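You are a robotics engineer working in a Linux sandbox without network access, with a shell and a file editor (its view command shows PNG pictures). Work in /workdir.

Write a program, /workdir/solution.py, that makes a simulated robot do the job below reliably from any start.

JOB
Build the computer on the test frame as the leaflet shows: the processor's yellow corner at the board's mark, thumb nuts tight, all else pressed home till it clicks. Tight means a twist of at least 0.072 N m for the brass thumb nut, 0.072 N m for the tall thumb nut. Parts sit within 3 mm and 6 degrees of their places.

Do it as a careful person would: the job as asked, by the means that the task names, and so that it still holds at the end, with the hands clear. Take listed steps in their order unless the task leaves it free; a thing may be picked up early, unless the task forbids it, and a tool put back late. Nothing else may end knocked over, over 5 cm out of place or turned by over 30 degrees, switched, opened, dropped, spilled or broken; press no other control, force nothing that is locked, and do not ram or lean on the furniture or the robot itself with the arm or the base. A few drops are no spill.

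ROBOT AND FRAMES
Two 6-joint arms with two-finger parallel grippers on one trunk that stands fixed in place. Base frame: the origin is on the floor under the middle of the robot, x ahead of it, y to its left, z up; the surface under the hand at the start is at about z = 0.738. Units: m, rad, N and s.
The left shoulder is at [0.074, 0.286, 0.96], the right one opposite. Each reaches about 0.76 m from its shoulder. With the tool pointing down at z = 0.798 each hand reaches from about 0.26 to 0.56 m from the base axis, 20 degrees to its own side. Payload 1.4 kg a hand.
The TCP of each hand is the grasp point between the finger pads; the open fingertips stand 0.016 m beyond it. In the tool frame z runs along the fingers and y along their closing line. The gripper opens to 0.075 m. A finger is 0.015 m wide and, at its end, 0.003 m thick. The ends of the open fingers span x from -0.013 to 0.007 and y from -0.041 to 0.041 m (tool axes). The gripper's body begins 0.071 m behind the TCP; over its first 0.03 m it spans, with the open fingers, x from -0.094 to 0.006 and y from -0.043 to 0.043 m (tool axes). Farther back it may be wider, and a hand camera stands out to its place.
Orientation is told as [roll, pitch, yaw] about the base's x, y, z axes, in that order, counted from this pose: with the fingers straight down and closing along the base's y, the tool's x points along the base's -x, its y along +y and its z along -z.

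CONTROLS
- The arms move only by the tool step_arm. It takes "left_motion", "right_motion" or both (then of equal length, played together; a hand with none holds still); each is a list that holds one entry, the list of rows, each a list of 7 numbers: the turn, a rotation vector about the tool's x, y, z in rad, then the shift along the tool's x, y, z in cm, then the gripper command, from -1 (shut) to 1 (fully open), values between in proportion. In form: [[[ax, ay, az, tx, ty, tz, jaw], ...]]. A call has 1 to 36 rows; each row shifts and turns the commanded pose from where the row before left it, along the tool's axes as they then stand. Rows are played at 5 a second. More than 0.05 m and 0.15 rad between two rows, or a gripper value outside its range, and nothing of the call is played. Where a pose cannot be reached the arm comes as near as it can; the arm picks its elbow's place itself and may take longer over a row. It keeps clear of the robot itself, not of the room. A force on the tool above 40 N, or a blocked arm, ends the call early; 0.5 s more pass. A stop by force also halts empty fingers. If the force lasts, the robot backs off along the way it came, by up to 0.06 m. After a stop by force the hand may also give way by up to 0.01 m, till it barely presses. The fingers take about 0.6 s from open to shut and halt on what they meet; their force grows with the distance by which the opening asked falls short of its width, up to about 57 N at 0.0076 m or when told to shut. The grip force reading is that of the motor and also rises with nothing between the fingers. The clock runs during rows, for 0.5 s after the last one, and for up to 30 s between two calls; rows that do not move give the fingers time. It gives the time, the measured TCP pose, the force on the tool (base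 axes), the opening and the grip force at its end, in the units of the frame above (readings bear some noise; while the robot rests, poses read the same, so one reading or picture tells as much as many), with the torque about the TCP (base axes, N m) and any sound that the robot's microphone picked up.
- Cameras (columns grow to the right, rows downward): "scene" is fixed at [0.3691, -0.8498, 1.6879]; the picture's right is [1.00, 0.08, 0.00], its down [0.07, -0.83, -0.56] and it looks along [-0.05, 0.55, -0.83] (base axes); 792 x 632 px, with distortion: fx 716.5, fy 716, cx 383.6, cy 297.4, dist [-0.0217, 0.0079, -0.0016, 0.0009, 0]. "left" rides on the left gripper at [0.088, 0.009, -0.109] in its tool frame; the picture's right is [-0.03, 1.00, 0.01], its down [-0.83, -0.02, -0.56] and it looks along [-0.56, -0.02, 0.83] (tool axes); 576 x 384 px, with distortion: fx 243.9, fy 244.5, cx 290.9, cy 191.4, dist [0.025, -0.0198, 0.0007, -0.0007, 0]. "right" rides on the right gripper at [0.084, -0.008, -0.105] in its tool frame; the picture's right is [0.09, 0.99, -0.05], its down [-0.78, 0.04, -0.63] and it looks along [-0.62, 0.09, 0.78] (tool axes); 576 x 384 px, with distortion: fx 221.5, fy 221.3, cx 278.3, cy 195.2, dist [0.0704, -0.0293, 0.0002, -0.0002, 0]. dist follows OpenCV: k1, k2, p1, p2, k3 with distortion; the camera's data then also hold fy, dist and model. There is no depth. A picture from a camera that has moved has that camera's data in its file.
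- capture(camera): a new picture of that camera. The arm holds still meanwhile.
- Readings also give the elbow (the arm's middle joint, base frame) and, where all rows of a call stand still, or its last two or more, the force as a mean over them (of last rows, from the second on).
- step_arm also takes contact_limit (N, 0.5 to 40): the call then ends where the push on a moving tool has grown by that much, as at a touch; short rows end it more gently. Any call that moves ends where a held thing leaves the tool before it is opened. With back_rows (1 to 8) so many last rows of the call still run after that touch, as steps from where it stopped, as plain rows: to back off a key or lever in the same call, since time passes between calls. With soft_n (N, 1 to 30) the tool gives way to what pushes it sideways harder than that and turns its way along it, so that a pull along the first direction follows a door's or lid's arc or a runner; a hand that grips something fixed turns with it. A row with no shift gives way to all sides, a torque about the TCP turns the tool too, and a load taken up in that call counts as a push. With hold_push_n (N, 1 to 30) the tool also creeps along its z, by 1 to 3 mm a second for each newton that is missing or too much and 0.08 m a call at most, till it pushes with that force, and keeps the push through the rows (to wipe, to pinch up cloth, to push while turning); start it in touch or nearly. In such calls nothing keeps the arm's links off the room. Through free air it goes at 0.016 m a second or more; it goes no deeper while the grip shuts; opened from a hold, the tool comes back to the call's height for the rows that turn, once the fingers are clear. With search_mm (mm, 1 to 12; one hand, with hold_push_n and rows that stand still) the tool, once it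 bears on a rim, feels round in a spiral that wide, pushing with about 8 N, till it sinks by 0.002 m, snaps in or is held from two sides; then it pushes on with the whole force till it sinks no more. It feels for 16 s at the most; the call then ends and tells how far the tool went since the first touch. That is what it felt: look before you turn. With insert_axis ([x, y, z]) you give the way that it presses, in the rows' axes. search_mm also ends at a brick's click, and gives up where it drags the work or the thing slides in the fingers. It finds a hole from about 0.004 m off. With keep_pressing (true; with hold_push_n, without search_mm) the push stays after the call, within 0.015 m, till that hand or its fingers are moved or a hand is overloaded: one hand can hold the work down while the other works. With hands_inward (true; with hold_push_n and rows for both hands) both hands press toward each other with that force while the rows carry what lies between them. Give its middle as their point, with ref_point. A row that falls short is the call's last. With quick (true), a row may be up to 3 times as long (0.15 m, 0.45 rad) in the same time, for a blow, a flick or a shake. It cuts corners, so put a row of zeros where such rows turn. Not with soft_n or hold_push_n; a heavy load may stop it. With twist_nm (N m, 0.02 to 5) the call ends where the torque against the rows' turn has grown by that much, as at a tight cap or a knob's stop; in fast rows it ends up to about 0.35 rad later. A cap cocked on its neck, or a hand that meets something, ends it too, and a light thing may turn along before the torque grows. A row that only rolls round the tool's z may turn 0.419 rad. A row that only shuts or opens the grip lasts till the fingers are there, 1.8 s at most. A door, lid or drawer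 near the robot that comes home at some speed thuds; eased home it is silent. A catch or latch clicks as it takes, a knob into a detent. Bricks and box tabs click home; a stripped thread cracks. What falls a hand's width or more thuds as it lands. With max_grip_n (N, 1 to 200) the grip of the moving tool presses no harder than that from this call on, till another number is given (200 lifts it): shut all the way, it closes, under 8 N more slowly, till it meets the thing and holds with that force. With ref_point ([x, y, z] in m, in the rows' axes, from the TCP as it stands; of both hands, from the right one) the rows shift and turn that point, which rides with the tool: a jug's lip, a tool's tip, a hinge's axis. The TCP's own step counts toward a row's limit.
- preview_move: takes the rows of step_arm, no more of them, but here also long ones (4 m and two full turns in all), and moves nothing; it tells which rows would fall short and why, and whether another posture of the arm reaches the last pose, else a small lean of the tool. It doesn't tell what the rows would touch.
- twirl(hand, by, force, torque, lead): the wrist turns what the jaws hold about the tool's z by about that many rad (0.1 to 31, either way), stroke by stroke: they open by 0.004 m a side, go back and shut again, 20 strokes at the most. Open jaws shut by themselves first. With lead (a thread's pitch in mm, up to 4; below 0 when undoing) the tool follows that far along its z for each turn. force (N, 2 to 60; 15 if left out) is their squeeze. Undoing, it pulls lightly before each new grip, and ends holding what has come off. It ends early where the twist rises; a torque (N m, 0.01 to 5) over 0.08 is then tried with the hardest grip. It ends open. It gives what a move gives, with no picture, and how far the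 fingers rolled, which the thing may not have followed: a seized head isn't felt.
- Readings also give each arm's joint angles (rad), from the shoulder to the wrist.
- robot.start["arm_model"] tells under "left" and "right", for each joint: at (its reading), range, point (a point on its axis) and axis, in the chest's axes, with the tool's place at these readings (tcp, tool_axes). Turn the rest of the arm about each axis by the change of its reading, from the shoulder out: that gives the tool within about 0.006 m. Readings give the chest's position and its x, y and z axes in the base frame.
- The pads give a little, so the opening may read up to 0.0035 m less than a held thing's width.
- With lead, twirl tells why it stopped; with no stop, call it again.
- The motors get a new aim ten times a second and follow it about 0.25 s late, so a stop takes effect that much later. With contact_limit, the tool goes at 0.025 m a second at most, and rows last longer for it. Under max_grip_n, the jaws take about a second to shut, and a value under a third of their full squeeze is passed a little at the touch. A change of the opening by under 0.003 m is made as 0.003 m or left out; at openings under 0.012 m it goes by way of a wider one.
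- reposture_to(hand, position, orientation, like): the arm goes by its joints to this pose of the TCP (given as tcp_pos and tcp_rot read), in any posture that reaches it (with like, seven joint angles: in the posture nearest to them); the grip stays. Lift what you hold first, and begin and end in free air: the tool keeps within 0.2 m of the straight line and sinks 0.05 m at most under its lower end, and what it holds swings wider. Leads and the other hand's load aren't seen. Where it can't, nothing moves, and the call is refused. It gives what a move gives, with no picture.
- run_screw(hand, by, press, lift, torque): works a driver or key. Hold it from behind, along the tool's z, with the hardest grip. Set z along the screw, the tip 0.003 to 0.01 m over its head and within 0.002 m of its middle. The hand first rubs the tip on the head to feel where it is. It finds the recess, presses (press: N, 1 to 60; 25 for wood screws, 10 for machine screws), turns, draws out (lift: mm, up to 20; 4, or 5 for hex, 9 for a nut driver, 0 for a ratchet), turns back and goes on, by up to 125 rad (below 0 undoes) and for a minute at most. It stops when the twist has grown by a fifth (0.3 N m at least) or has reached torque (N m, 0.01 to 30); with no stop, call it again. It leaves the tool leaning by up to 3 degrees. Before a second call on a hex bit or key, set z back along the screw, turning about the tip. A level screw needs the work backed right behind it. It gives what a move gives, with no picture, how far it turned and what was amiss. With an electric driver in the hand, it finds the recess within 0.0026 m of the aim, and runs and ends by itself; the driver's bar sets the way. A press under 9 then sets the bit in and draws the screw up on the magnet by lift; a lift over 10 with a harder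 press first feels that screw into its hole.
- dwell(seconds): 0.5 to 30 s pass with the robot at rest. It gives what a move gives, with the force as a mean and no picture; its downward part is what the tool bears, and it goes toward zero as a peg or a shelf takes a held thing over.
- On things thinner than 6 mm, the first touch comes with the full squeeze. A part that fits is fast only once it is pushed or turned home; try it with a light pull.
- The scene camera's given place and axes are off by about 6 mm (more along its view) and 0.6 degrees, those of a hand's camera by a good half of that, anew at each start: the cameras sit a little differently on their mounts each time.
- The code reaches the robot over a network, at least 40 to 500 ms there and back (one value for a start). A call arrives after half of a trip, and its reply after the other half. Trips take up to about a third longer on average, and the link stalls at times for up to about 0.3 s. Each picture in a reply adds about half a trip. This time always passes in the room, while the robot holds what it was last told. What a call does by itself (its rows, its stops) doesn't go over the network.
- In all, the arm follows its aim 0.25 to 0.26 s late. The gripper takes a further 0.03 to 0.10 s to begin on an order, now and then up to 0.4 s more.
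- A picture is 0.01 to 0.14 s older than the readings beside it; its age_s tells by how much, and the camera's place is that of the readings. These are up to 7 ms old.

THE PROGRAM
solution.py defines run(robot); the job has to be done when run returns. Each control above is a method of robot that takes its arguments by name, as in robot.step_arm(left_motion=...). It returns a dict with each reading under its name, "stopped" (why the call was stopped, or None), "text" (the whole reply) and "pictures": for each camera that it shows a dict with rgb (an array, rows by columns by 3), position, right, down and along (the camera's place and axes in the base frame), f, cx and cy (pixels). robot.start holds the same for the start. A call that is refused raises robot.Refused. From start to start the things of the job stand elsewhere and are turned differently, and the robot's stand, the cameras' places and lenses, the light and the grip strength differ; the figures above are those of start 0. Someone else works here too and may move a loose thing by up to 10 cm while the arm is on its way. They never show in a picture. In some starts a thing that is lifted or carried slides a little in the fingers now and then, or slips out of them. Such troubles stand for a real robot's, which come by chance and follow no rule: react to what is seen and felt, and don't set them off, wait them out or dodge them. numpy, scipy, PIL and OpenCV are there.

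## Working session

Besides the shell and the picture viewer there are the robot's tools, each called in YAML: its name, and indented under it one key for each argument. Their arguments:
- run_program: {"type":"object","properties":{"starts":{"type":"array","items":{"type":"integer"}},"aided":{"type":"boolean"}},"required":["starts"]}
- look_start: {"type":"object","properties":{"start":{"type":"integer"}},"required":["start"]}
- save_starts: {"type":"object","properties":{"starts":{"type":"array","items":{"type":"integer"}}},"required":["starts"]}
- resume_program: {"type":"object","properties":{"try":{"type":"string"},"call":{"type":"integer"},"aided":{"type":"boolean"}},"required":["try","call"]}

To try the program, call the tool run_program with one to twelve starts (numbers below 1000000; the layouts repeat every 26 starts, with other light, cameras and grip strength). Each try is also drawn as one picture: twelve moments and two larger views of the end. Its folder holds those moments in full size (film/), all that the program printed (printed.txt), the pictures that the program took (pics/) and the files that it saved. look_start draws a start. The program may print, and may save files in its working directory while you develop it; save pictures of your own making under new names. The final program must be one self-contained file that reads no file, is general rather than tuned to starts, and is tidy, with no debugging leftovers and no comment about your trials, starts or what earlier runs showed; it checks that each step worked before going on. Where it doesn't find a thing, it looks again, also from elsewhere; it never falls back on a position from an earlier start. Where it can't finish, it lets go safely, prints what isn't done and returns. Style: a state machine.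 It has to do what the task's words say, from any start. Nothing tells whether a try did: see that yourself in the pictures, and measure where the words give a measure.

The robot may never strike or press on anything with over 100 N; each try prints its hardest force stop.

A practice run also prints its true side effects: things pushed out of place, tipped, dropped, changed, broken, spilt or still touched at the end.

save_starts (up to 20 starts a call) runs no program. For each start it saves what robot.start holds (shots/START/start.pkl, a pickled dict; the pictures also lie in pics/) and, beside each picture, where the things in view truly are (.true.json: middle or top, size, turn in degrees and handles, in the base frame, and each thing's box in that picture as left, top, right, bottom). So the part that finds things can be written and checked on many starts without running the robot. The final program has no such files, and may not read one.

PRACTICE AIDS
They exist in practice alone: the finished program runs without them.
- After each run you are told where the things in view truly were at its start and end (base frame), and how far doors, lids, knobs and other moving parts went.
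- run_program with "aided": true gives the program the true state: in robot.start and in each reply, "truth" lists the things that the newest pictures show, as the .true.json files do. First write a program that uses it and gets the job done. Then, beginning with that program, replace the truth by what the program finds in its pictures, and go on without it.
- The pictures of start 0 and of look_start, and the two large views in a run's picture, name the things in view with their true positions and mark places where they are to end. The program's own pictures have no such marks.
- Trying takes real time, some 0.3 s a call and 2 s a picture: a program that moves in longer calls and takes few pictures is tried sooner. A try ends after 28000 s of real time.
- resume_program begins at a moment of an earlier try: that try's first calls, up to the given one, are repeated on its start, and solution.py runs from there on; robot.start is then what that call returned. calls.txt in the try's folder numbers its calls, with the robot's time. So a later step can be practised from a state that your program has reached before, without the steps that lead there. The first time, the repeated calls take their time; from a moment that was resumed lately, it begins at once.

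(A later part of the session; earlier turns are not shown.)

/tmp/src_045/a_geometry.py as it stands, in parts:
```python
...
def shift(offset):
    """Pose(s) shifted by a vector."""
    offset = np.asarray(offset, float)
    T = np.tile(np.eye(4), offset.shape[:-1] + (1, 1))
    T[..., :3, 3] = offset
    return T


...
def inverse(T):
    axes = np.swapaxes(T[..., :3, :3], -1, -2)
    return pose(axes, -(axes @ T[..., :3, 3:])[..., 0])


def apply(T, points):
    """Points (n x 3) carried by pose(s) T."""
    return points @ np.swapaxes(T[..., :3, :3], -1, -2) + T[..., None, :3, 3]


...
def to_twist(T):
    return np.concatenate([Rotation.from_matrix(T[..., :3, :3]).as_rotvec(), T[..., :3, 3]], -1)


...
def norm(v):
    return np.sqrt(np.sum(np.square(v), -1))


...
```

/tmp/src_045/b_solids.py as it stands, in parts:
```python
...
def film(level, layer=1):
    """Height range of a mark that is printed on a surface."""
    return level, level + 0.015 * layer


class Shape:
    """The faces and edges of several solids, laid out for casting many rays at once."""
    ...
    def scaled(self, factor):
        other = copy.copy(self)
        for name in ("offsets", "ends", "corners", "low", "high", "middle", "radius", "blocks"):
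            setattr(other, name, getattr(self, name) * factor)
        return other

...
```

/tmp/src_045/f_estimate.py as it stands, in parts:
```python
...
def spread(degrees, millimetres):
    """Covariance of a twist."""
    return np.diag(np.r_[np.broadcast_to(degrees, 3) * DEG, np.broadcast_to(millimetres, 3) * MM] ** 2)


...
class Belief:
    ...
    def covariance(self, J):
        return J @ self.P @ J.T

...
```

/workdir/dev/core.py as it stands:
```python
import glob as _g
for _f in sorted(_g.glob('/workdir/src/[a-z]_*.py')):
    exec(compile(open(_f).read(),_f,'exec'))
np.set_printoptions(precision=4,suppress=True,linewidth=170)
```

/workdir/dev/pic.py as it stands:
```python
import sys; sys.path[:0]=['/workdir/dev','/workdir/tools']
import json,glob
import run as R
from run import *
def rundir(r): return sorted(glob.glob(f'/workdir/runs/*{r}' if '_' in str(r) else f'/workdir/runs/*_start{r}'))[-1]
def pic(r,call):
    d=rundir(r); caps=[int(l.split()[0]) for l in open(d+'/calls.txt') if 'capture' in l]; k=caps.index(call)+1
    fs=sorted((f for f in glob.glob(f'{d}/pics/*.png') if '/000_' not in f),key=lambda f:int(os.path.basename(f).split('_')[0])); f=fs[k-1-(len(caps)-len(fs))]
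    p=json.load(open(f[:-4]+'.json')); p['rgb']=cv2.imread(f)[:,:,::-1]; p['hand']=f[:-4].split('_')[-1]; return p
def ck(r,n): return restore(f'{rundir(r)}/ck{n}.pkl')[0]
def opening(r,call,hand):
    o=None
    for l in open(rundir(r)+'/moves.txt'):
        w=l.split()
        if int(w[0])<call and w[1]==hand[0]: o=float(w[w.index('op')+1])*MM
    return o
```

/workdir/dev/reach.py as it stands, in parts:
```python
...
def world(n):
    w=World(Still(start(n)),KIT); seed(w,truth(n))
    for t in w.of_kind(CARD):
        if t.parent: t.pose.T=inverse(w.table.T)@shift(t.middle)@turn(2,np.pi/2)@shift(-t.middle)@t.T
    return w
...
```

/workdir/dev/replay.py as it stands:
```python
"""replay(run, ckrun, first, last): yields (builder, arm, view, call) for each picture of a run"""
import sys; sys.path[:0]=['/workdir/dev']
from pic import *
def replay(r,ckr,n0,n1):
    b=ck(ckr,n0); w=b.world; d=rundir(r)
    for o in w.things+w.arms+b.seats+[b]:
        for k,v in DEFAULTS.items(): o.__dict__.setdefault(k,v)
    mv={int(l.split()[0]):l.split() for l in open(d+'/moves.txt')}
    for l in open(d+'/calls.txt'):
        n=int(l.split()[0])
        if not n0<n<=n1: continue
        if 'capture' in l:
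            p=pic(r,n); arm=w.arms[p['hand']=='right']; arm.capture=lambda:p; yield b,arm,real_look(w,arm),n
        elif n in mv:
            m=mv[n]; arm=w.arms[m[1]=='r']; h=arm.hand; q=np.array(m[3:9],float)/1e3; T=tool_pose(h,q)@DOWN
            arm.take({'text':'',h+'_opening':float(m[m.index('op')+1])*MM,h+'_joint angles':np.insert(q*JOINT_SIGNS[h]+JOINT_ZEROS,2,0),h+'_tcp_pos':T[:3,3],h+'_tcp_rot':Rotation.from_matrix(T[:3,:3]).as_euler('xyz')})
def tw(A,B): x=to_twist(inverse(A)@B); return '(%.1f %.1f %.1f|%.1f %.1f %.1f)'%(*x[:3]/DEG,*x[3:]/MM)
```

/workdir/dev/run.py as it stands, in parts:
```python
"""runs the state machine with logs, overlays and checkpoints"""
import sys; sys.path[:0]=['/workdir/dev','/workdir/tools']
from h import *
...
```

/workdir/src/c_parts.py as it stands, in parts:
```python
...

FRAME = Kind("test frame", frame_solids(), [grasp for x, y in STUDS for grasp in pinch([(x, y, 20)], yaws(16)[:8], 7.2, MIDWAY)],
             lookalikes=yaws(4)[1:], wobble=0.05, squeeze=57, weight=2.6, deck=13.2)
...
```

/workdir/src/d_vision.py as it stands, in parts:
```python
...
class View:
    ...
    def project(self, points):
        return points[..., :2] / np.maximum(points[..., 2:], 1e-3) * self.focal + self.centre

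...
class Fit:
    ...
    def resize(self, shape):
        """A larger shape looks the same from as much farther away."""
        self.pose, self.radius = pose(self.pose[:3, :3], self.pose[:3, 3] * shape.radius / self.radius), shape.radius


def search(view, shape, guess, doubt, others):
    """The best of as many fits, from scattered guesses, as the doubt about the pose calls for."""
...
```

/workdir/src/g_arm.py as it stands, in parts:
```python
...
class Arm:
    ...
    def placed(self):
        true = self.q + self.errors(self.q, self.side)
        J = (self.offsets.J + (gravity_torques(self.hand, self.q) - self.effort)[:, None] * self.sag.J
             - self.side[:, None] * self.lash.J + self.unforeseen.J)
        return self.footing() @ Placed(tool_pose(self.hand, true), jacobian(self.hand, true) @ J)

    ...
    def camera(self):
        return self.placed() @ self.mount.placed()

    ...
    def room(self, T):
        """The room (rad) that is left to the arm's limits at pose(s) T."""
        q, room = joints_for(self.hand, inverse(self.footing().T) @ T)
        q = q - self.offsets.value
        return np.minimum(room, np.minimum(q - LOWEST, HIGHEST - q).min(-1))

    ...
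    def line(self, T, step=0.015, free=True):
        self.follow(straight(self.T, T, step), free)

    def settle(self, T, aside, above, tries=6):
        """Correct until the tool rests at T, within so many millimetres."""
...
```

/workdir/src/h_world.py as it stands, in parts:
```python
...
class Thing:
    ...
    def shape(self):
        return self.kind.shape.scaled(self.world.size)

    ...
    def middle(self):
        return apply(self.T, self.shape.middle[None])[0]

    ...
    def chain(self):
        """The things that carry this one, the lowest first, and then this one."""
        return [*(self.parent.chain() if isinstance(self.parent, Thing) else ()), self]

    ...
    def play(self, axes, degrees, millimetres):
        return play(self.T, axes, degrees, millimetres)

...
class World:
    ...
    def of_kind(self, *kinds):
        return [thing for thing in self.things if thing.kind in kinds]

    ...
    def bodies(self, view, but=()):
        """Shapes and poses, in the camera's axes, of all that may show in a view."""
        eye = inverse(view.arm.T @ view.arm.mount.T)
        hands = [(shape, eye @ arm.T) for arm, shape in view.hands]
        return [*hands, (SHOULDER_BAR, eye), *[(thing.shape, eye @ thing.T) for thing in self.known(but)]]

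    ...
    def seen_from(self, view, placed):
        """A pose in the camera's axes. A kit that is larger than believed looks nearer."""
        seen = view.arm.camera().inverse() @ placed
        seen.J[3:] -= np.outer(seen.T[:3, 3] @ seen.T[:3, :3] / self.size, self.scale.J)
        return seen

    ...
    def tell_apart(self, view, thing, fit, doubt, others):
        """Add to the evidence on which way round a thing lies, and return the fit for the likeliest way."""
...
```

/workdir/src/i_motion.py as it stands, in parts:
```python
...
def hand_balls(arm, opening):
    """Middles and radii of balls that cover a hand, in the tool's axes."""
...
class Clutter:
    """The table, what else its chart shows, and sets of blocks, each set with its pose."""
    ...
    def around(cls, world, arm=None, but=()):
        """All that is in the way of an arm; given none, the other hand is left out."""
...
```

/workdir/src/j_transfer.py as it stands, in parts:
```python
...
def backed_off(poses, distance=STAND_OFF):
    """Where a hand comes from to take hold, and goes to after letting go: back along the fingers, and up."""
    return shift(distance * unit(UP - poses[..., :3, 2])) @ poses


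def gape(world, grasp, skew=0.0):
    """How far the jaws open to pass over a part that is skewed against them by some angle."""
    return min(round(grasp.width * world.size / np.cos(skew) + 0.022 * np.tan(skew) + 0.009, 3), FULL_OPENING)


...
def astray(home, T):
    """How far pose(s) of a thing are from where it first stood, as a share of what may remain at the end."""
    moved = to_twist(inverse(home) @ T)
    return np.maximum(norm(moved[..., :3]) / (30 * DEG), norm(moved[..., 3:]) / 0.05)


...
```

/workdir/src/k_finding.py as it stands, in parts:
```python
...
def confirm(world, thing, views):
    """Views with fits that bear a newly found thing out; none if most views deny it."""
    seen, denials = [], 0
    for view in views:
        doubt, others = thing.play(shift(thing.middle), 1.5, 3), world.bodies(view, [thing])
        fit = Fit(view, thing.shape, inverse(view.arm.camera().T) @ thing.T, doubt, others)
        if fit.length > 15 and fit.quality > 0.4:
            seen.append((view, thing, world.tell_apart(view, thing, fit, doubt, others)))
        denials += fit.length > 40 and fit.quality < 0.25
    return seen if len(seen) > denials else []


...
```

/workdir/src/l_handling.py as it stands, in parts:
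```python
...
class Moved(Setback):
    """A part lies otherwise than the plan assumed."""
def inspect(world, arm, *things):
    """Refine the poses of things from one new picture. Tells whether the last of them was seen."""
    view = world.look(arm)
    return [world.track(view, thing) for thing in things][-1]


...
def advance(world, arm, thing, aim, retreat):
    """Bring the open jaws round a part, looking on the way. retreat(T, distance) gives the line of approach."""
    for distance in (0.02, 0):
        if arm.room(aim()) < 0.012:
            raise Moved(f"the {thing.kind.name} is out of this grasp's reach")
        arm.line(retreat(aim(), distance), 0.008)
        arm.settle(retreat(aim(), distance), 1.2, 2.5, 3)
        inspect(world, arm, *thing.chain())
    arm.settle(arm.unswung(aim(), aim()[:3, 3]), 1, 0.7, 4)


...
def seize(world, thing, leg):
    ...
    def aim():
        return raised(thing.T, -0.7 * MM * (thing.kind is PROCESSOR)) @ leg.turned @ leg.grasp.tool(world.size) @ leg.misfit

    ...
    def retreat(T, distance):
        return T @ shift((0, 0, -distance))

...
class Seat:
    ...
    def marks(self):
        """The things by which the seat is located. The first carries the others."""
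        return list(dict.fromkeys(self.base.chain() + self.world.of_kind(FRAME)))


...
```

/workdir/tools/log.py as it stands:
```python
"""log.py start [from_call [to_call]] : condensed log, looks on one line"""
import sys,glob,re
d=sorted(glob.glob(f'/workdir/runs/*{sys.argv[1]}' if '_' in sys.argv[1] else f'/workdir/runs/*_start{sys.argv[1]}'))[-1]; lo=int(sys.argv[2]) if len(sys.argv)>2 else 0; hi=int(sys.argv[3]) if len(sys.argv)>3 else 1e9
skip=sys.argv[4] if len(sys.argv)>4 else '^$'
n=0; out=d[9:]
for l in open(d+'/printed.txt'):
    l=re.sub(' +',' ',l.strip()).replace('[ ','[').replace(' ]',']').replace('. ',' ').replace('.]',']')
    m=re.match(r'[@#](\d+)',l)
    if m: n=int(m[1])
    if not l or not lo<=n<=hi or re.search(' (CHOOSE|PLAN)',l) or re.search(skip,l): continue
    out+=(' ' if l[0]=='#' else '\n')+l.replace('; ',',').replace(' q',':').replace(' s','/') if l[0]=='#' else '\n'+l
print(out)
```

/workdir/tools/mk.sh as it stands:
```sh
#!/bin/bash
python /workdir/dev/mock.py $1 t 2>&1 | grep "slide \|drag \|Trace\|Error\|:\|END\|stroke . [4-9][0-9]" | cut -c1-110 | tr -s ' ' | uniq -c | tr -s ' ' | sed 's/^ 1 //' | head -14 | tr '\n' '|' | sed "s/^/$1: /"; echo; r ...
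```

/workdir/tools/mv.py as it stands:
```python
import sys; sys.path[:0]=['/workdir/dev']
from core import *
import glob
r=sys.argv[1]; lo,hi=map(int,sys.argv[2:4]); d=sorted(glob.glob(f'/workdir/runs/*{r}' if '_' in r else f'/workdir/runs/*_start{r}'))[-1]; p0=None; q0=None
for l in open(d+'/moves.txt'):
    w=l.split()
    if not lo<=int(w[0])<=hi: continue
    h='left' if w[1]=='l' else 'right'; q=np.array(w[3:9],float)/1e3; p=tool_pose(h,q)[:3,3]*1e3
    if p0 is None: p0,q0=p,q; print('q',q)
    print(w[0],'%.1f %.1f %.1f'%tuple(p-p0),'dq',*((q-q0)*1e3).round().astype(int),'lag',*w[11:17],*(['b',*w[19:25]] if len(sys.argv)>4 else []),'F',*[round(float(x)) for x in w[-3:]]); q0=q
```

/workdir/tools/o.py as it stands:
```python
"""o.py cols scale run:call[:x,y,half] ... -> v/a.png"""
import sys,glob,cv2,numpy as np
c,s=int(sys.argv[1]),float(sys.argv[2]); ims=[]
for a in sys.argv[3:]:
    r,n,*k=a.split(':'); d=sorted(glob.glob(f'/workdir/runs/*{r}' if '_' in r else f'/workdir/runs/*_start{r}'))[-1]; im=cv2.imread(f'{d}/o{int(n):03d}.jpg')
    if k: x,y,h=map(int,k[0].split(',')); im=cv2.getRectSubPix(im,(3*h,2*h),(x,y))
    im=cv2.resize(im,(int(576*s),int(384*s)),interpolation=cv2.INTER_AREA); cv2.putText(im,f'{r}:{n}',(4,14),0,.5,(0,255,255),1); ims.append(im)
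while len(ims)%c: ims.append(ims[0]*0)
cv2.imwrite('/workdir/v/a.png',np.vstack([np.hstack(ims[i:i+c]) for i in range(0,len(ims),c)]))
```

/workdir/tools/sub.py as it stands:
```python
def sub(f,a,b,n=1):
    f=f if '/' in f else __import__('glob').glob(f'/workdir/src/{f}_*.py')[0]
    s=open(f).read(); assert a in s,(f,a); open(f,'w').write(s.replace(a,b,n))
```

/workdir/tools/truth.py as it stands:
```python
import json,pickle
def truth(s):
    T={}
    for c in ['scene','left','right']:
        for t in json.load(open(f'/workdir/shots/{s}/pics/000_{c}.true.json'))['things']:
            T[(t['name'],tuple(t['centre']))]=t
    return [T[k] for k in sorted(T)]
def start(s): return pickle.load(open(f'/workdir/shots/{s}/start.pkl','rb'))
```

View /workdir/v/a.png

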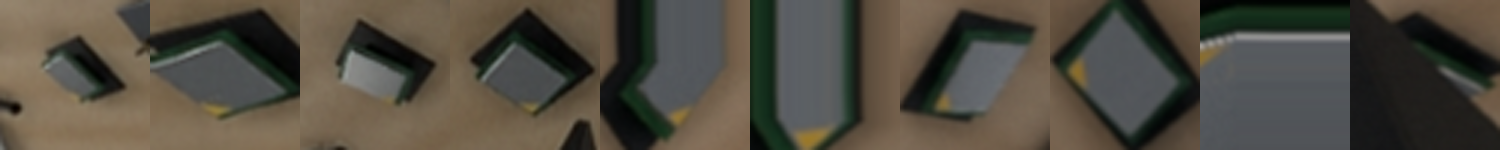

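```bash
cd /workdir && cat > /tmp/e.py <<'E'
import sys; sys.path[:0]=['/workdir/tools']
from sub import sub
sub('k','''    """Views with fits that bear a newly found thing out; none if most views deny it."""
    seen, denials = [], 0
    for view in views:
        doubt, others = thing.play(shift(thing.middle), 1.5, 3), world.bodies(view, [thing])
        fit = Fit(view, thing.shape, inverse(view.arm.camera().T) @ thing.T, doubt, others)
        if fit.length > 15 and fit.quality > 0.4:
            seen.append((view, thing, world.tell_apart(view, thing, fit, doubt, others)))
        denials += fit.length > 40 and fit.quality < 0.25
    return seen if len(seen) > denials else []
''','''    """Settle which way round a newly found thing lies. Returns views with fits that bear it out; none if most deny it."""
    for settled in (False, True):
        seen, denials = [], 0
        for view in views:
            doubt, others = thing.play(shift(thing.middle), 1.5, 3), world.bodies(view, [thing])
            fit = Fit(view, thing.shape, inverse(view.arm.camera().T) @ thing.T, doubt, others)
            if fit.length > 15 and fit.quality > 0.4:
                seen.append((view, thing, fit if settled else world.tell_apart(view, thing, fit, doubt, others)))
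            denials += fit.length > 40 and fit.quality < 0.25
    return seen if len(seen) > denials else []
''')
sub('l','''        if arm.room(aim()) < 0.012:
            raise Moved(f"the {thing.kind.name} is out of this grasp's reach")
        arm.line(retreat(aim(), distance), 0.008)
        arm.settle(retreat(aim(), distance), 1.2, 2.5, 3)
        inspect(world, arm, *thing.chain())
''','''        hand = aim()
        if arm.room(hand) < 0.012:
            raise Moved(f"the {thing.kind.name} is out of this grasp's reach")
        arm.line(retreat(hand, distance), 0.008)
        arm.settle(retreat(hand, distance), 1.2, 2.5, 3)
        inspect(world, arm, *thing.chain())
        if astray(hand, aim()) > 0.5:
            arm.line(retreat(hand, STAND_OFF), 0.008)
            raise Moved(f"the {thing.kind.name} lies otherwise than was thought")
''')
sub('l','-0.7 * MM * (thing.kind is PROCESSOR)','-1.2 * MM * (thing.kind is PROCESSOR)')
E
python /tmp/e.py; python tools/o.py 3 0.9 319:212:290,120,110 319:215:290,120,110 319:220:290,120,110 313:258:290,120,110 313:276:290,120,110 313:279:290,120,110; python tools/mv.py 319 218 228 | cut -c1-110; grep "^2[0-5][0-9] " runs/055_start319/truth.txt | python -c "
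import sys,json
for l in sys.stdin:
    n,j=l.split(' ',1); print(n,[t[1:] for t in json.loads(j) if t[0]=='cooling fan'],end=' ')"
```

```text
q [-0.043  1.292 -0.868 -1.055  0.36   0.405]
218 0.0 0.0 0.0 dq 0 0 0 0 0 0 lag 8 40 26 36 -23 9 F -8 1 5
219 -0.0 0.1 0.0 dq 0 0 0 0 0 -2 lag 8 45 29 42 -25 7 F -6 0 6
221 6.7 5.0 -0.2 dq 14 35 -67 15 -35 -52 lag 11 51 15 36 -35 4 F -14 -2 7
222 7.5 4.8 -0.0 dq 0 -1 3 -6 0 5 lag 13 56 34 44 -40 18 F 6 -2 9
223 7.2 4.8 -0.7 dq 0 -2 7 -5 0 0 lag 14 59 29 50 -41 20 F -2 -2 9
224 7.4 4.2 -0.1 dq -1 -1 0 0 0 0 lag 15 61 28 51 -42 21 F 7 -2 8
225 7.0 4.8 0.2 dq 1 0 -2 4 0 0 lag 9 50 27 92 -38 14 F 0 0 6
226 8.8 4.7 1.3 dq -1 -11 25 -29 3 -2 lag 4 27 -6 50 -18 9 F 11 -1 3
227 5.6 8.0 1.0 dq 4 -1 -3 19 4 0 lag 1 28 -3 31 -22 9 F 5 0 0
228 6.1 7.3 1.3 dq 0 0 -1 -1 -4 0 lag 0 28 -3 31 -18 9 F 4 -1 1
200 [[[0.756, -0.242, 0.757], 29.0, 0]] 208 [[[0.694, -0.284, 0.757], 28.0, 0]] 210 [[[0.694, -0.284, 0.757], 28.0, 0]] 212 [[[0.694, -0.284, 0.757], 28.0, 0]] 215 [[[0.694, -0.284, 0.757], 28.0, 0]] 220 [[[0.706, -0.28, 0.757], 28.0, 0]] 235 [[[0.7, -0.286, 0.757], 31.0, 0]] 237 [[[0.7, -0.286, 0.757], 31.0, 0]] 239 [[[0.7, -0.286, 0.757], 31.0, 0]] 241 [[[0.7, -0.286, 0.757], 31.0, 0]] 246 [[[0.702, -0.286, 0.757], 34.0, 0]] 248 [[[0.702, -0.286, 0.757], 34.0, 0]] 252 [[[0.702, -0.286, 0.757], 34.0, 0]] 257 [[[0.703, -0.287, 0.757], 34.0, 0]] 
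```

View /workdir/v/a.png

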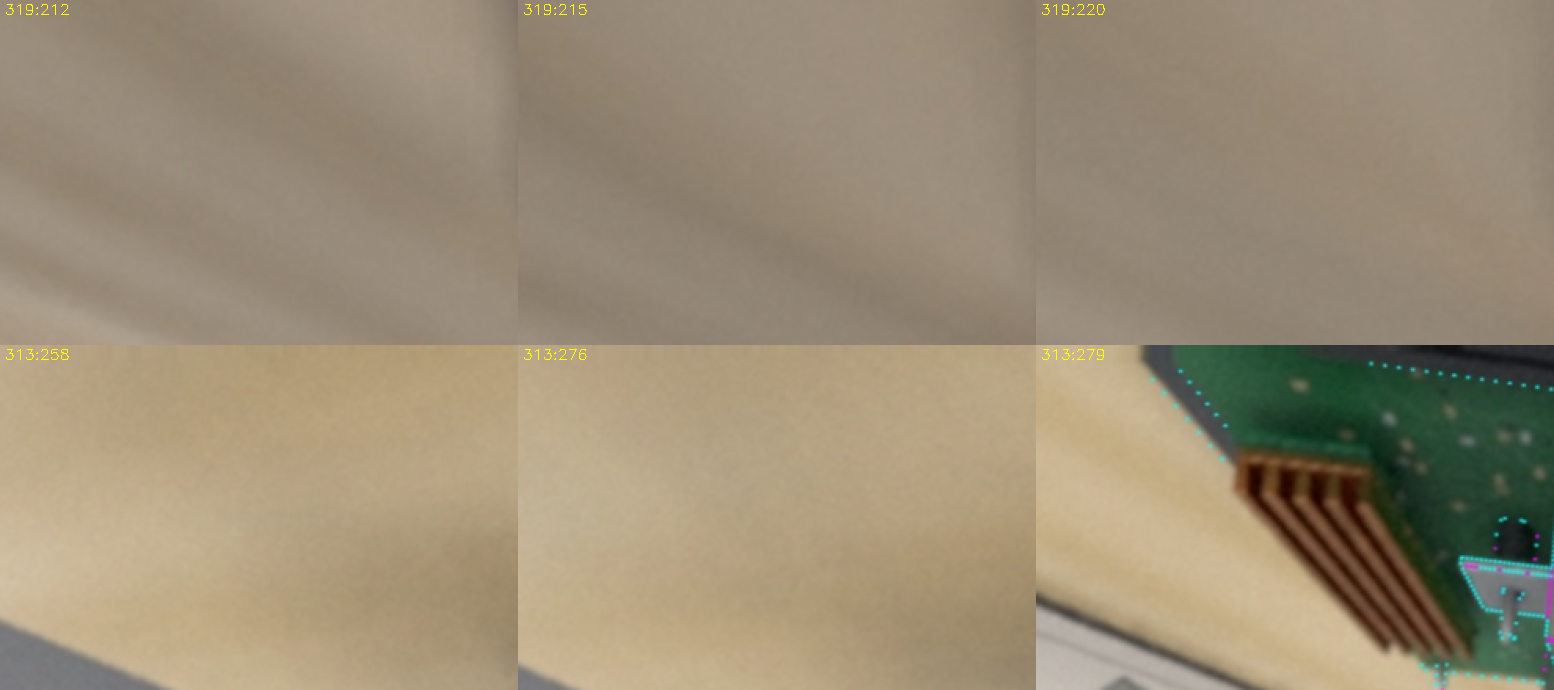

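```bash
cd /workdir && python tools/o.py 3 0.8 319:212:600,260,130 319:215:600,260,130 319:220:600,260,130 313:258:600,260,130 313:276:600,260,130 313:279:600,260,130
```

```text
(no output)
```

View /workdir/v/a.png

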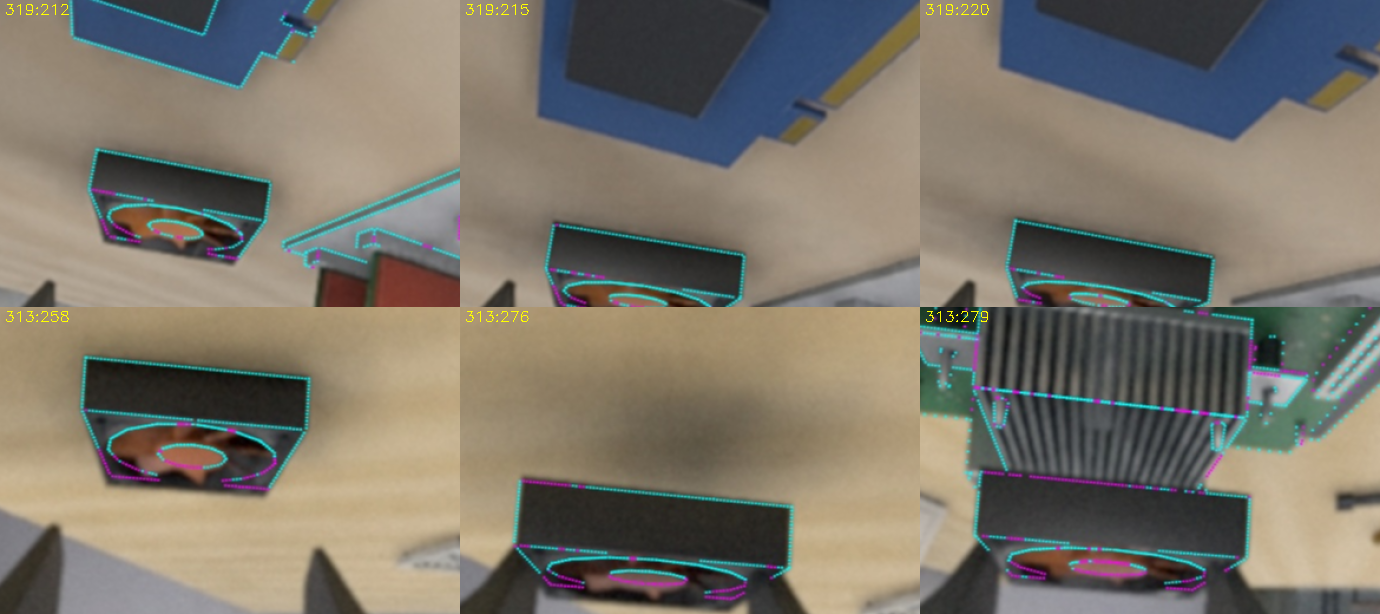

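```bash
cd /workdir && cat > /tmp/t.py <<'E'
import sys; sys.path[:0]=['/workdir/dev']
from replay import *
from truth import truth
print([[t['size'] for t in truth(n) if t['name'] in('cooling fan','test frame')] for n in (1,7,3,5)])
for r,n0,n1 in ((313,256,266),(319,210,215),(319,239,241)):
  for b,arm,v,n in replay(r,r,n0,n1):
    w=b.world; t=w.of_kind(FAN)[0]; seen=w.seen_from(v,t.placed()); o=[]
    for h in (13,13.5,14,14.5,15):
        S=Shape([box(30, 30, (0, h), "black"), rod(0, 0, 27, film(h), "blades", 16), rod(0, 0, 11, film(h, 2), "orange")]).scaled(w.size)
        f=search(v,S,seen.T,2*w.belief.covariance(seen.J)+spread(2,3),w.bodies(v,[t]))
        o.append('%.1f q%.2f %s'%(h,f.quality,tw(seen.T,f.pose)))
    print(r,n,'%.3f'%w.size,*o[::2],sep='  ')
E
python /tmp/t.py
```

```text
[[[0.056, 0.056, 0.014], [0.197, 0.187, 0.035]], [[0.057, 0.057, 0.014], [0.198, 0.188, 0.035]], [[0.057, 0.057, 0.014], [0.199, 0.189, 0.035]], [[0.057, 0.057, 0.014], [0.198, 0.188, 0.035]]]
313  258  0.936  13.0 q0.43 (7.7 0.9 -0.4|0.3 -0.6 -1.8)  14.0 q0.57 (5.7 0.5 0.7|0.6 0.7 -1.8)  15.0 q0.58 (7.2 1.5 -1.2|-0.2 0.2 -3.5)
313  261  0.936  13.0 q0.48 (7.4 1.5 -1.1|-0.3 1.2 -1.5)  14.0 q0.58 (5.7 1.4 -0.9|-0.2 1.0 -1.8)  15.0 q0.60 (7.3 1.5 -1.1|-0.3 1.4 -3.3)
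313  266  0.936  13.0 q0.46 (7.4 1.4 -0.3|0.6 1.8 -1.5)  14.0 q0.53 (6.2 0.5 2.0|1.5 2.6 -1.8)  15.0 q0.60 (7.1 1.4 -0.2|0.6 2.1 -3.2)
319  212  0.941  13.0 q0.61 (1.3 4.5 2.0|0.4 0.7 -2.5)  14.0 q0.68 (1.7 5.0 2.3|0.3 0.9 -3.6)  15.0 q0.69 (1.6 5.5 2.2|1.6 0.9 -5.1)
319  215  0.941  13.0 q0.55 (1.3 6.4 3.0|1.0 4.6 -0.9)  14.0 q0.63 (0.7 4.5 1.3|0.4 3.9 -1.0)  15.0 q0.68 (1.6 5.7 3.3|0.2 4.7 -2.4)
319  241  0.941  13.0 q0.56 (2.7 6.3 2.6|3.6 1.4 -1.6)  14.0 q0.63 (2.5 4.9 2.3|1.7 1.3 -1.9)  15.0 q0.70 (2.4 5.8 2.5|2.1 1.4 -3.2)
```

```bash
cd /workdir && cat > /tmp/t.py <<'E'
import sys; sys.path[:0]=['/workdir/dev']
from replay import *
ims=[]
for r,n0,n1 in ((313,256,261),):
  for b,arm,v,n in replay(r,r,n0,n1):
    w=b.world; t=w.of_kind(FAN)[0]; seen=w.seen_from(v,t.placed()); h=15
    S=Shape([box(30, 30, (0, h), "black")]).scaled(w.size)
    for tilt in (.1,6):
      f=search(v,S,seen.T,2*w.belief.covariance(seen.J)+spread((tilt,tilt,3),(4,4,1+tilt)),w.bodies(v,[t])); print(n,tilt,round(f.quality,2),tw(seen.T,f.pose))
      if n!=261: continue
      c=v.project(apply(f.pose,S.middle[None]))[0].round(); k=6
      im=cv2.resize(cv2.getRectSubPix(np.uint8(255*(v.rgb[:,:,::-1].clip(0,255)/255)**.55),(131,71),tuple(map(float,c))),None,fx=k,fy=k,interpolation=2)
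      for p in v.project(apply(f.pose,S.corners)): cv2.circle(im,tuple(((p-c+(65.5,35.5))*k).round().astype(int).tolist()),2,(255,255,0),-1)
      ims.append(im)
cv2.imwrite('/workdir/v/a.png',np.hstack(ims))
E
python /tmp/t.py
```

```text
258 0.1 0.8 (0.8 0.8 -0.2|0.3 0.5 -0.2)
258 6 0.8 (1.1 1.1 -0.3|0.2 0.4 -0.3)
261 0.1 0.79 (0.8 0.9 -0.2|0.1 0.7 -0.4)
261 6 0.8 (1.0 1.2 -0.3|0.0 0.6 -0.5)
```

View /workdir/v/a.png

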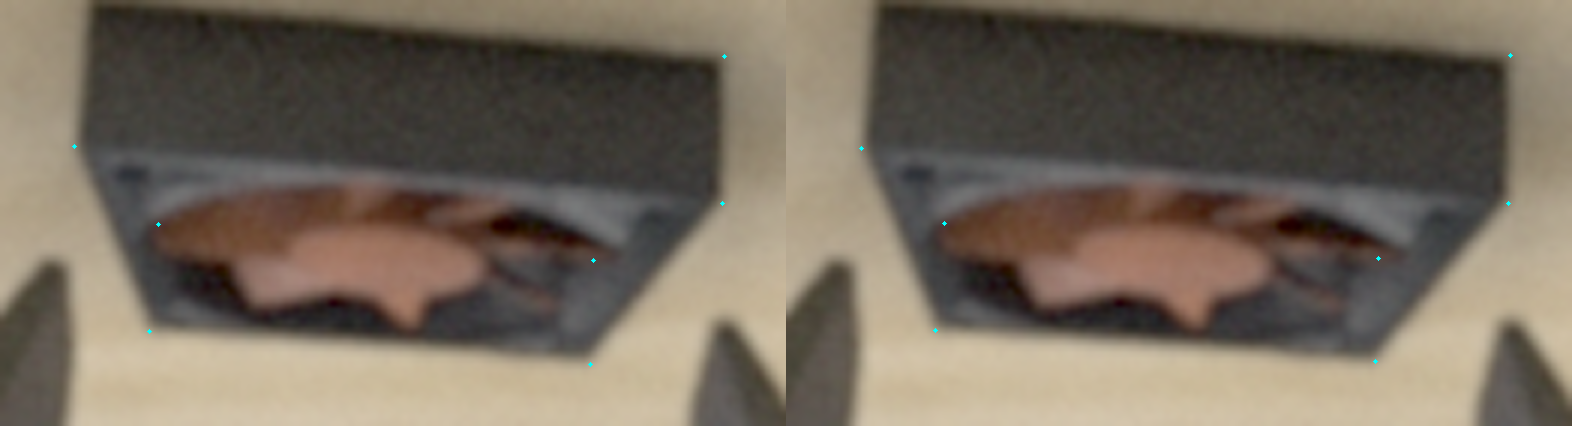

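```bash
cd /workdir && cat > /tmp/t.py <<'E'
import sys; sys.path[:0]=['/workdir/dev']
from replay import *
from truth import truth
D={}
for n in range(26):
    T=truth(n); f=[t['size'] for t in T if t['name']=='test frame'][0]; s=(f[0]+f[1])/409
    for t in T:
        if 'size' in t: D.setdefault(t['name'],[]).append([(np.sort(t['size'])*1e3+e)/s for e in(-.55,.55)])
for k,v in D.items():
    v=np.array(v); kind=next((x for x in KIT if x.name in k),None)
    print(k,len(v),v[:,0].max(0).round(1),v[:,1].min(0).round(1),'model',kind and (np.sort(kind.shape.high-kind.shape.low)*1e3).round(1))
E
python /tmp/t.py; sed -n 1,135p src/b_solids.py | grep -v '^$' | sed -n 4,100p; grep -n "mirror\|\"blades\"\|\"fins\"" src/d_vision.py
```

```text
brass thumb nut 104 [12794.1 12794.1 19910.4] [13027.8 13027.8 19989.9] model [13. 13. 20.]
cooling fan 26 [14849.4 59839.2 59839.2] [15103.9 59867.4 59867.4] model [14. 60. 60.]
fan guard 26 [ 9910.4 59839.2 59839.2] [10066.9 59867.4 59867.4] model [10.2 60.  60. ]
heat sink 26 [ 35888.7  59839.2 105777.6] [ 36015.6  59867.4 105792.5] model [ 36.  60. 106.]
mainboard 26 [ 31373.3 169596.6 169596.6] [ 31627.3 169599.4 169599.4] model [ 31.2 170.  170. ]
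memory module 52 [  6924.   32860.3 132774.6] [  7031.4  33002.4 132629.8] model [  6.9  31.5 133.4]
network card 26 [11885.9 45810.2 68646. ] [12050.9 45907.1 69056.5] model [11.8 46.2 68.9]
processor 26 [ 3723.1 39784.5 39784.5] [ 4538.9 39994.7 39994.7] model [ 4.3 40.  40. ]
storage module 26 [14849.4 21781.4 59839.2] [15103.9 22034.9 59867.4] model [14.5 22.  60. ]
tall thumb nut 52 [12794.1 12794.1 35888.7] [13027.8 13027.8 36015.6] model [13. 13. 36.]
test frame 26 [ 36901.1 199323.4 209289.6] [ 37089.1 199710.4 209676.6] model [ 35.5 199.  210. ]
# Material: log brightness against the table, log red/green, log blue/green; then their spreads.
PALETTE = {
    "table": (0.00, 0.11, -0.33, 0.30, 0.035, 0.05),
    "green": (-0.72, -0.70, -0.36, 0.30, 0.28, 0.13),
    "black": (-1.20, 0.00, 0.00, 0.40, 0.08, 0.12),
    "slate": (-0.65, -0.05, 0.06, 0.28, 0.07, 0.10),
    "white": (0.15, 0.01, -0.01, 0.30, 0.06, 0.09),
    "grey": (-0.15, 0.00, 0.04, 0.30, 0.07, 0.09),
    "steel": (-0.10, -0.01, 0.00, 0.42, 0.08, 0.12),
    "fins": (-0.40, 0.00, 0.00, 0.42, 0.08, 0.12),
    "mirror": (-0.45, -0.10, -0.20, 0.55, 0.35, 0.20),
    "yellow": (-0.15, 0.25, -1.08, 0.32, 0.09, 0.28),
    "gold": (-0.35, 0.22, -0.95, 0.40, 0.10, 0.28),
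    "orange": (-0.25, 0.62, -0.62, 0.35, 0.12, 0.22),
    "blades": (-0.85, 0.52, -0.45, 0.60, 0.22, 0.30),
    "brass": (-0.50, 0.26, -1.05, 0.50, 0.10, 0.33),
    "copper": (-0.60, 0.55, -0.47, 0.50, 0.16, 0.20),
    "red": (-0.70, 0.84, -0.08, 0.35, 0.20, 0.15),
    "blue": (-0.55, -0.40, 0.45, 0.30, 0.20, 0.17),
    "shade": (-0.65, 0.08, -0.17, 0.45, 0.10, 0.18),
    "finger": (-1.00, 0.03, -0.05, 0.40, 0.08, 0.12),
}
MATERIAL = {name: k for k, name in enumerate(PALETTE)}
class Solid:
    """Convex body between two rings of corners (mm)."""
    def __init__(self, lower, upper, material, smooth=False):
        self.corners = np.vstack([lower, upper]) * MM
        self.material, self.smooth = material, smooth
    def faces(self):
        n = len(self.corners) // 2
        sides = [[k, (k + 1) % n, n + (k + 1) % n, n + k] for k in range(n)]
        return sides + [list(range(n)), list(range(n, 2 * n))]
    def edges(self):
        """Rows of two corners, the two faces that meet there, and whether the edge is sharp."""
        n = len(self.corners) // 2
        for k in range(n):
            yield k, (k + 1) % n, k, n, True
            yield n + k, n + (k + 1) % n, k, n + 1, True
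            yield k, n + k, k, (k - 1) % n, not self.smooth
def prism(outline, z, material):
    rings = [[(x, y, level) for x, y in outline] for level in z]
    return Solid(*rings, material)
def box(x, y, z, material):
    """Each of x, y and z is a range, or a half size about zero."""
    x, y, z = ((-v, v) if np.isscalar(v) else v for v in (x, y, z))
    return prism([(x[0], y[0]), (x[1], y[0]), (x[1], y[1]), (x[0], y[1])], z, material)
def rod(x, y, radius, z, material, sides=12):
    """Upright cylinder, or a cone where two radii are given."""
    angles = np.arange(sides) * 2 * np.pi / sides
    rings = [[(x + r * np.cos(a), y + r * np.sin(a), level) for a in angles]
             for r, level in zip(np.broadcast_to(radius, 2), z)]
    return Solid(*rings, material, smooth=True)
def about(middle, half):
    return middle - half, middle + half
def film(level, layer=1):
    """Height range of a mark that is printed on a surface."""
    return level, level + 0.015 * layer
class Shape:
    """The faces and edges of several solids, laid out for casting many rays at once."""
    def __init__(self, solids):
        planes, owner, ends, sides, sharp = [], [], [], [], []
        for number, solid in enumerate(solids):
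            first, middle = len(planes), solid.corners.mean(0)
            for face in solid.faces():
                ring = solid.corners[face]
                normal = unit(np.cross(ring - ring[0], np.roll(ring, -1, 0) - ring[0]).sum(0))
                normal *= np.sign(normal @ (ring.mean(0) - middle))
                planes.append([*normal, normal @ ring.mean(0)])
                owner.append(number)
            for a, b, one, other, is_sharp in solid.edges():
                ends.append(solid.corners[[a, b]])
                sides.append([first + one, first + other])
                sharp.append(is_sharp)
        self.normals, self.offsets = np.array(planes)[:, :3], np.array(planes)[:, 3]
        self.owner = np.array(owner)
        self.material = np.array([MATERIAL[s.material] for s in solids])[self.owner]
        self.ends, self.sides, self.sharp = np.array(ends), np.array(sides), np.array(sharp)
        self.corners = np.vstack([s.corners for s in solids])
        self.low, self.high = self.corners.min(0), self.corners.max(0)
        self.middle = (self.low + self.high) / 2
        self.radius = norm(self.corners - self.middle).max()
        blocks = np.array([[s.corners.min(0), s.corners.max(0)] for s in solids])
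        self.blocks = blocks[np.ptp(blocks, axis=1).min(1) > 0.3 * MM]
    def scaled(self, factor):
        other = copy.copy(self)
        for name in ("offsets", "ends", "corners", "low", "high", "middle", "radius", "blocks"):
            setattr(other, name, getattr(self, name) * factor)
        return other
    def cast(self, eye, rays):
        """Nearness (1 / distance in ray lengths, 0 for a miss) and number of the face each ray meets."""
        room = self.offsets - self.normals @ eye
        front = room < 0
        count = self.owner[-1] + 1
        usable = (np.bincount(self.owner[front], minlength=count) > 0)[self.owner]
        scaled = (self.normals / np.where(abs(room) < 1e-9, 1e-9, room)[:, None]).astype(np.float32)
        rays = rays.astype(np.float32)
        fronts, backs = np.flatnonzero(front), np.flatnonzero(~front & usable)
145:        self.trust = np.where(alike[keep] | (self.materials == MATERIAL["mirror"]).any(1), 0.25, 1.0)
256:    return np.setdiff1d(shape.material, [MATERIAL["mirror"]])
287:        shown = np.where(nearness > 0, shape.material[face], 0)[:, None] == np.r_[materials, MATERIAL["mirror"]]
346:    counted = cv2.dilate(np.uint8(body == 0), np.ones((9, 9))) * view.valid[view.cells(pixels)] * (material != MATERIAL["mirror"])
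```

```bash
cd /workdir && cat > /tmp/t.py <<'E'
import glob,re,collections
D=collections.defaultdict(list)
for d in sorted(glob.glob('/workdir/runs/05[3-5]*')):
    for l in open(d+'/printed.txt'):
        if l.startswith('@'): k=l.split()[4:5]; D[str(k)].append('|') if 'INSERT' in l else 0
        elif 'peck' in l: D[str(k)].append(l.split(']')[0].split()[-1])
for k,v in D.items():
    if k[2:5] in('mem','sto','net','boo','coo','mai'): print(k,' '.join(v[:75]))
E
python /tmp/t.py; sed -n 118,175p src/d_vision.py; python tools/log.py 283 365 425 | grep -A3 "INSERT memory" | cut -c1-200
```

```text
['mainboard'] | 0.6 | 1.4 | 10.2 0.3 | 11.2 11.5 10.7 0.8 | 1.3 | 11.4 0.4 | 0.4 | 0.6 | 1.1 | 0.6 | 11.9 9.5 0.6 | 1.2 | 1.3 | 0.8
['storage'] | 1.3 | 0.6 | 1.1 | 2.2 | 0.7 | 1.1 | 0.5 | 1.4 | 1.1 | 0.8 | 1.
['cooling'] | 0.4 | -1.8 | 0.7 | 0.9 | -0.2 | 5.3 0. | -0.9 | 1.8 4.3 8. 2.1 6. 0.7 | -0.4 | 6. 5.6 0.1 | 0.7 | 5.9 6.1 1. | 0.3
['memory'] | 11.3 11. 10.9 10.8 10.8 11.1 10.8 10.8 10.8 10.7 10.9 10.7 10.6 10.5 10.6 10.5 10.4 10.6 10.6 10.5 10.3 10.3 10.4 10.5 10.3 10.3 10.3 10.1 | 9.3 9.2 9.2 8.8 8.8 8.8 8.7 8.5 8.5 8.4 8.4 8.3 8.4 7. 6.2 6.3 6.4 6.2 8.2 8.2 8.1 8.2 8.1 8.3 8.1 5.9 5.4 5.7 | 6.6 7.2 7.3 7.1 7.1 6.3 6.4 5.6 6.2 6.7 6.3 6.5 7. 3.2 | 2.6
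['boot'] | 10. 10.1 8. | 9.2 8.7 8.7 | 8.7 8.4 7.9 | 11.3 11.3 9.1 8.2 | 8.6 8.4 8.3 8.2 8.2 8. | 8.5 | 9.5 9.6 9.2 9.7 9.4 7.2 | 8.6 8.7 8.3 | 5.5 | 11.7 9.4 9.2
['network'] | 0.9 | 6.1 5.8 1.8 | 6.5 5.8 6.3 0.7 6.1 2.5 | 2. | 7.1 2.9 | 0.6 | 1.5 | 1.8
        total = np.cumsum(lengths)
        self.spacing = max(1.5, lengths.sum() / (2 * limit))
        stations = np.arange(self.spacing / 2, lengths.sum(), self.spacing)
        k = np.minimum(np.searchsorted(total, stations), len(edges) - 1)
        share = 1 - (total[k] - stations) / lengths[k]
        self.along = share * ends[k, 0, 2] / (share * ends[k, 0, 2] + (1 - share) * ends[k, 1, 2])
        self.edge = edges[k]
        a, b = shape.ends[self.edge, 0], shape.ends[self.edge, 1]
        self.points = a + (b - a) * self.along[:, None]
        self.pixels = view.project(apply(T, self.points))
        self.normals = unit(spans[k]) @ np.array([[0, 1.0], [-1.0, 0]])
        self.select(view.valid[view.cells(self.pixels)])

    def keep_clear_points(self, shape, T, others):
        """Drop points that are hidden, lie on a seam, or have another edge right beside them."""
        probes = self.pixels[:, None] + np.array([-1.9, -0.15, 0.15, 1.9])[:, None] * self.normals[:, None]
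        body, face, material = self.view.cast([(shape, T), *others], probes)
        face = np.where(body == 0, face, 0)
        own = (body == 0) & (shape.owner[face] == shape.owner[shape.sides[self.edge, :1]])
        alike = material[:, 1] == material[:, 2]
        flush = (body[:, 1] == body[:, 2]) & ((shape.normals[face[:, 1]] * shape.normals[face[:, 2]]).sum(1) > 0.8)
        clean = (material[:, 0] == material[:, 1]) & (material[:, 2] == material[:, 3])
        broad = (face[:, 0] == face[:, 1]) & (face[:, 2] == face[:, 3])
        keep = (own[:, 1] | own[:, 2]) & clean & ~(alike & (flush | ~broad))
        self.select(keep)
        self.materials = material[keep, 1:3]
        self.outward = own[keep, 1].astype(float) - own[keep, 2]
        self.trust = np.where(alike[keep] | (self.materials == MATERIAL["mirror"]).any(1), 0.25, 1.0)

    def find_edges(self, reach):
        """The few likeliest edges across each point: their offsets (px) and how well they suit."""
        view = self.view
        offsets = np.arange(-int(reach) - 3, int(reach) + 4)
        line = self.pixels[:, None] + offsets[:, None] * self.normals[:, None]
        beside = (self.normals @ np.array([[0, 1.0], [-1.0, 0]]))[:, None]
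        rgb = (view.sample(line - beside) + view.sample(line) + view.sample(line + beside)) / 3
        slope = norm(rgb[:, 2:] - rgb[:, :-2])
        before, here, after = slope[:, :-2], slope[:, 1:-1], slope[:, 2:]
        features = colour_features(rgb)
        one, other = (view.likeness(features, self.materials[:, k, None]) for k in (0, 1))
        leaning = np.clip(one - other, -3, 3)
        suits = 1 / (1 + np.exp(leaning[:, 4:] - leaning[:, :-4]))
        for side in (one[:, :-4], other[:, 4:]):
            suits *= 0.3 + 0.7 / (1 + np.exp(-side - 1))
        contrast = here / (rgb[:, 2:-2].mean(-1) + 25)
        merit = suits * contrast ** 2 / (contrast ** 2 + 0.15 ** 2) * ((here >= before) & (here > after))
        place = offsets[2:-2] + np.clip(0.5 * (after - before) / np.maximum(2 * here - before - after, 1e-6), -1, 1)
        best = np.argsort(-merit, axis=1)[:, :4]
        self.offsets, self.merit = np.take_along_axis(place, best, 1), np.take_along_axis(merit, best, 1)

    def pull(self, T, blur):
        """How far the picture's edges lie from the points at pose T (px), and how sure each is."""
        moved = ((self.view.project(apply(T, self.points)) - self.pixels) * self.normals).sum(1)
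        misses = self.offsets - moved[:, None]
        votes = self.merit * np.exp(-0.5 * np.square(misses / blur))
        total = votes.sum(1)
        return (votes * misses).sum(1) / (total + 1e-9), total / (total + 0.15)

@404 t659 real674 INSERT memory module
witness 2.7 #408 l mainb:59/0,test:79/1,memor:77/5 #409 r mainb:65/2,test:75/17,memor:53/3 #412 r mainb:62/3,test:58/24,memor:66/0 #414 r mainb:62/1,test:65/4,memor:66/2 #417 r mainb:60/4,test:68/2,me
peck 0.0 0.0 [7.3 -0.8 -1.2 -0.2 0.6 5.7] #421 r mainb:61/3,test:69/6,memor:61/2
peck -0.0 0.0 [-2.4 -0 -0.3 0.2 -0.4 1.8]
```

```bash
cd /workdir && python - <<'E'
import glob,re,collections
D=collections.defaultdict(list)
for d in sorted(glob.glob('/workdir/runs/05[4-5]*')):
    for l in open(d+'/printed.txt'):
        if l.startswith('@'): k=l.split()[4:5]; D[str(k)].append('|') if 'INSERT' in l else 0
        elif 'peck' in l: D[str(k)].append(l.split(']')[0].split()[-1])
print(' '.join(D["['memory']"]))
E
python tools/o.py 2 1.3 283:408:580,250,170 283:417:600,230,170
```

```text
| 5.9 2.7 | 2. | 2.6 | 2.1 | 2.8 | 2.3 | 5.7 1.8 | 2.6 | 3.4 | 3.2 | 5.7 2.6 | 1.8 | 3.6 | 2.8
```

View /workdir/v/a.png

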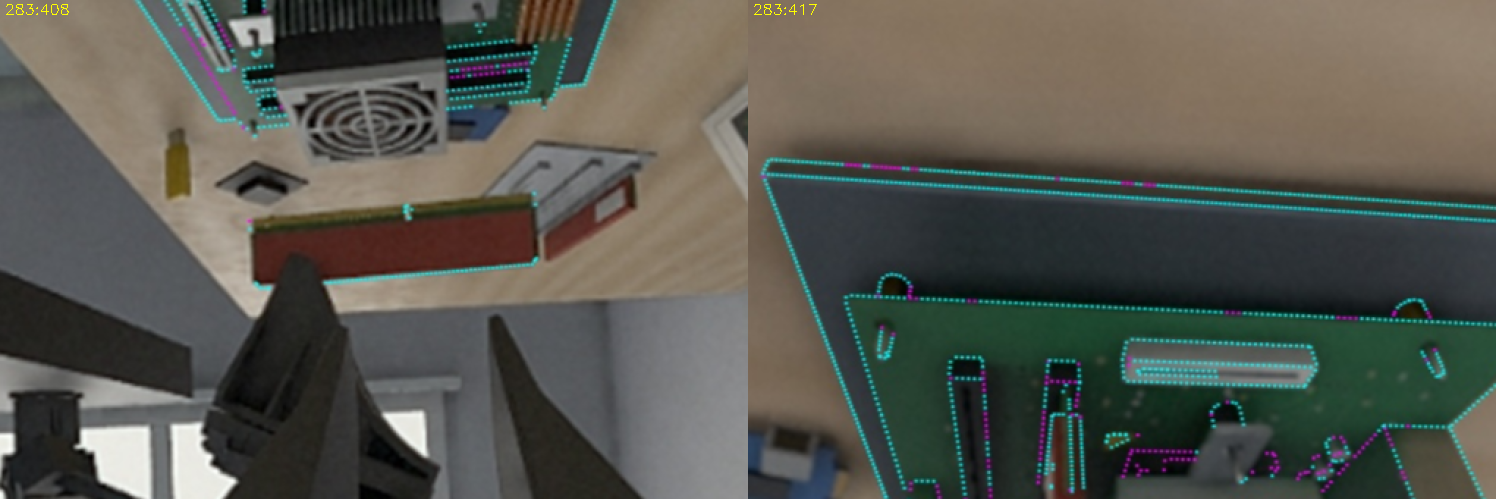

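```bash
cd /workdir && cat > /tmp/e.py <<'E'
import sys; sys.path[:0]=['/workdir/tools']
from sub import sub
sub('c','''[box(30, 30, (0, 14), "black"), rod(0, 0, 27, film(14), "blades", 16), rod(0, 0, 11, film(14, 2), "orange")]''','''[box(30, 30, (0, 15), "black"), rod(0, 0, 25, film(15), "blades", 16), rod(0, 0, 11, film(15, 2), "orange")]''')
sub('c','(x, 0, 8.5) for x in (0, -12','(x, 0, 9) for x in (0, -12')
sub('m','(GUARD, FAN, (0, 0, 8.6))','(GUARD, FAN, (0, 0, 9.6))')
sub('d','''        """Drop points that are hidden, lie on a seam, or have another edge right beside them."""''','''        """Drop points that are hidden, lie on a seam or the fan's ragged blades, or have another edge right beside them."""''')
sub('d','''& clean & ~(alike & (flush | ~broad))''','''& clean & ~(alike & (flush | ~broad)) & (material[:, 1:3] != MATERIAL["blades"]).all(1)''')
sub('l','''    arm, planned = leg.arm, aim()
    arm.jaws = gape(world, leg.grasp, norm(to_twist(leg.misfit)[:3]))
''','''    def roomy(opening):
        return beside.gap(np.array([planned, backed_off(planned, 0.02)]), hand_balls(arm, opening)).min() > 0.003

    arm, planned, least = leg.arm, aim(), gape(world, leg.grasp, norm(to_twist(leg.misfit)[:3]))
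    beside = Clutter(-np.inf, Clutter.around(world).groups, world.chart)
    arm.jaws = next(filter(roomy, np.minimum(least + np.array([0.008, 0.004]), FULL_OPENING)), least)
''')
E
python /tmp/e.py; cat > /tmp/t.py <<'E'
import sys; sys.path[:0]=['/workdir/dev']
from replay import *
for r,n0,n1 in ((313,256,266),(313,276,294),(319,210,215),(274,206,235)):
  o=[]
  for b,arm,v,n in replay(r,r,n0,n1):
    w=b.world; t=w.of_kind(FAN)[0]
    for m in b.seats[10].marks() if isinstance(t.parent,Arm) else (): real_track(w,v,m)
    x=real_track(w,v,t); o.append('%d:%s q%.2f s%.0f'%(n,x,w.last[0].quality,w.last[1]))
  print(r,*o)
E
python /tmp/t.py; ls dev; (tools/mk.sh 7 & tools/mk.sh 9; wait) 2>&1 | cut -c1-600
```

```text
313 258:True q0.80 s6 261:True q0.79 s5 266:True q0.76 s7
313 279:True q0.70 s344 283:True q0.63 s1 286:True q0.52 s0 289:True q0.57 s0 293:True q0.72 s4 294:True q0.58 s0
319 212:True q0.81 s6 215:True q0.81 s20
274 208:True q0.66 s10 211:True q0.59 s8 214:True q0.66 s292 218:True q0.69 s2 223:True q0.67 s2 224:True q0.68 s4 228:True q0.66 s20 229:True q0.60 s31 233:True q0.63 s5 234:True q0.65 s1
__pycache__
base0.py
core.py
evid.py
exp.py
fitpart.py
h.py
mfit.py
mock.py
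pic.py
plan.py
pmodels.py
reach.py
replay.py
run.py
stub_full.py
stub_nonuts.py
sv.py
t2.py
t2.sh
why.py
9: END @293 t498 real16 |
7: drag [-70.6 -25.4] 38.0 4.5 56.0 40.7|slide L 20.0 21.5 [-19.9 29.4 17. ] 15.4 2.2 1.6|END @331 t571 real25 |
```

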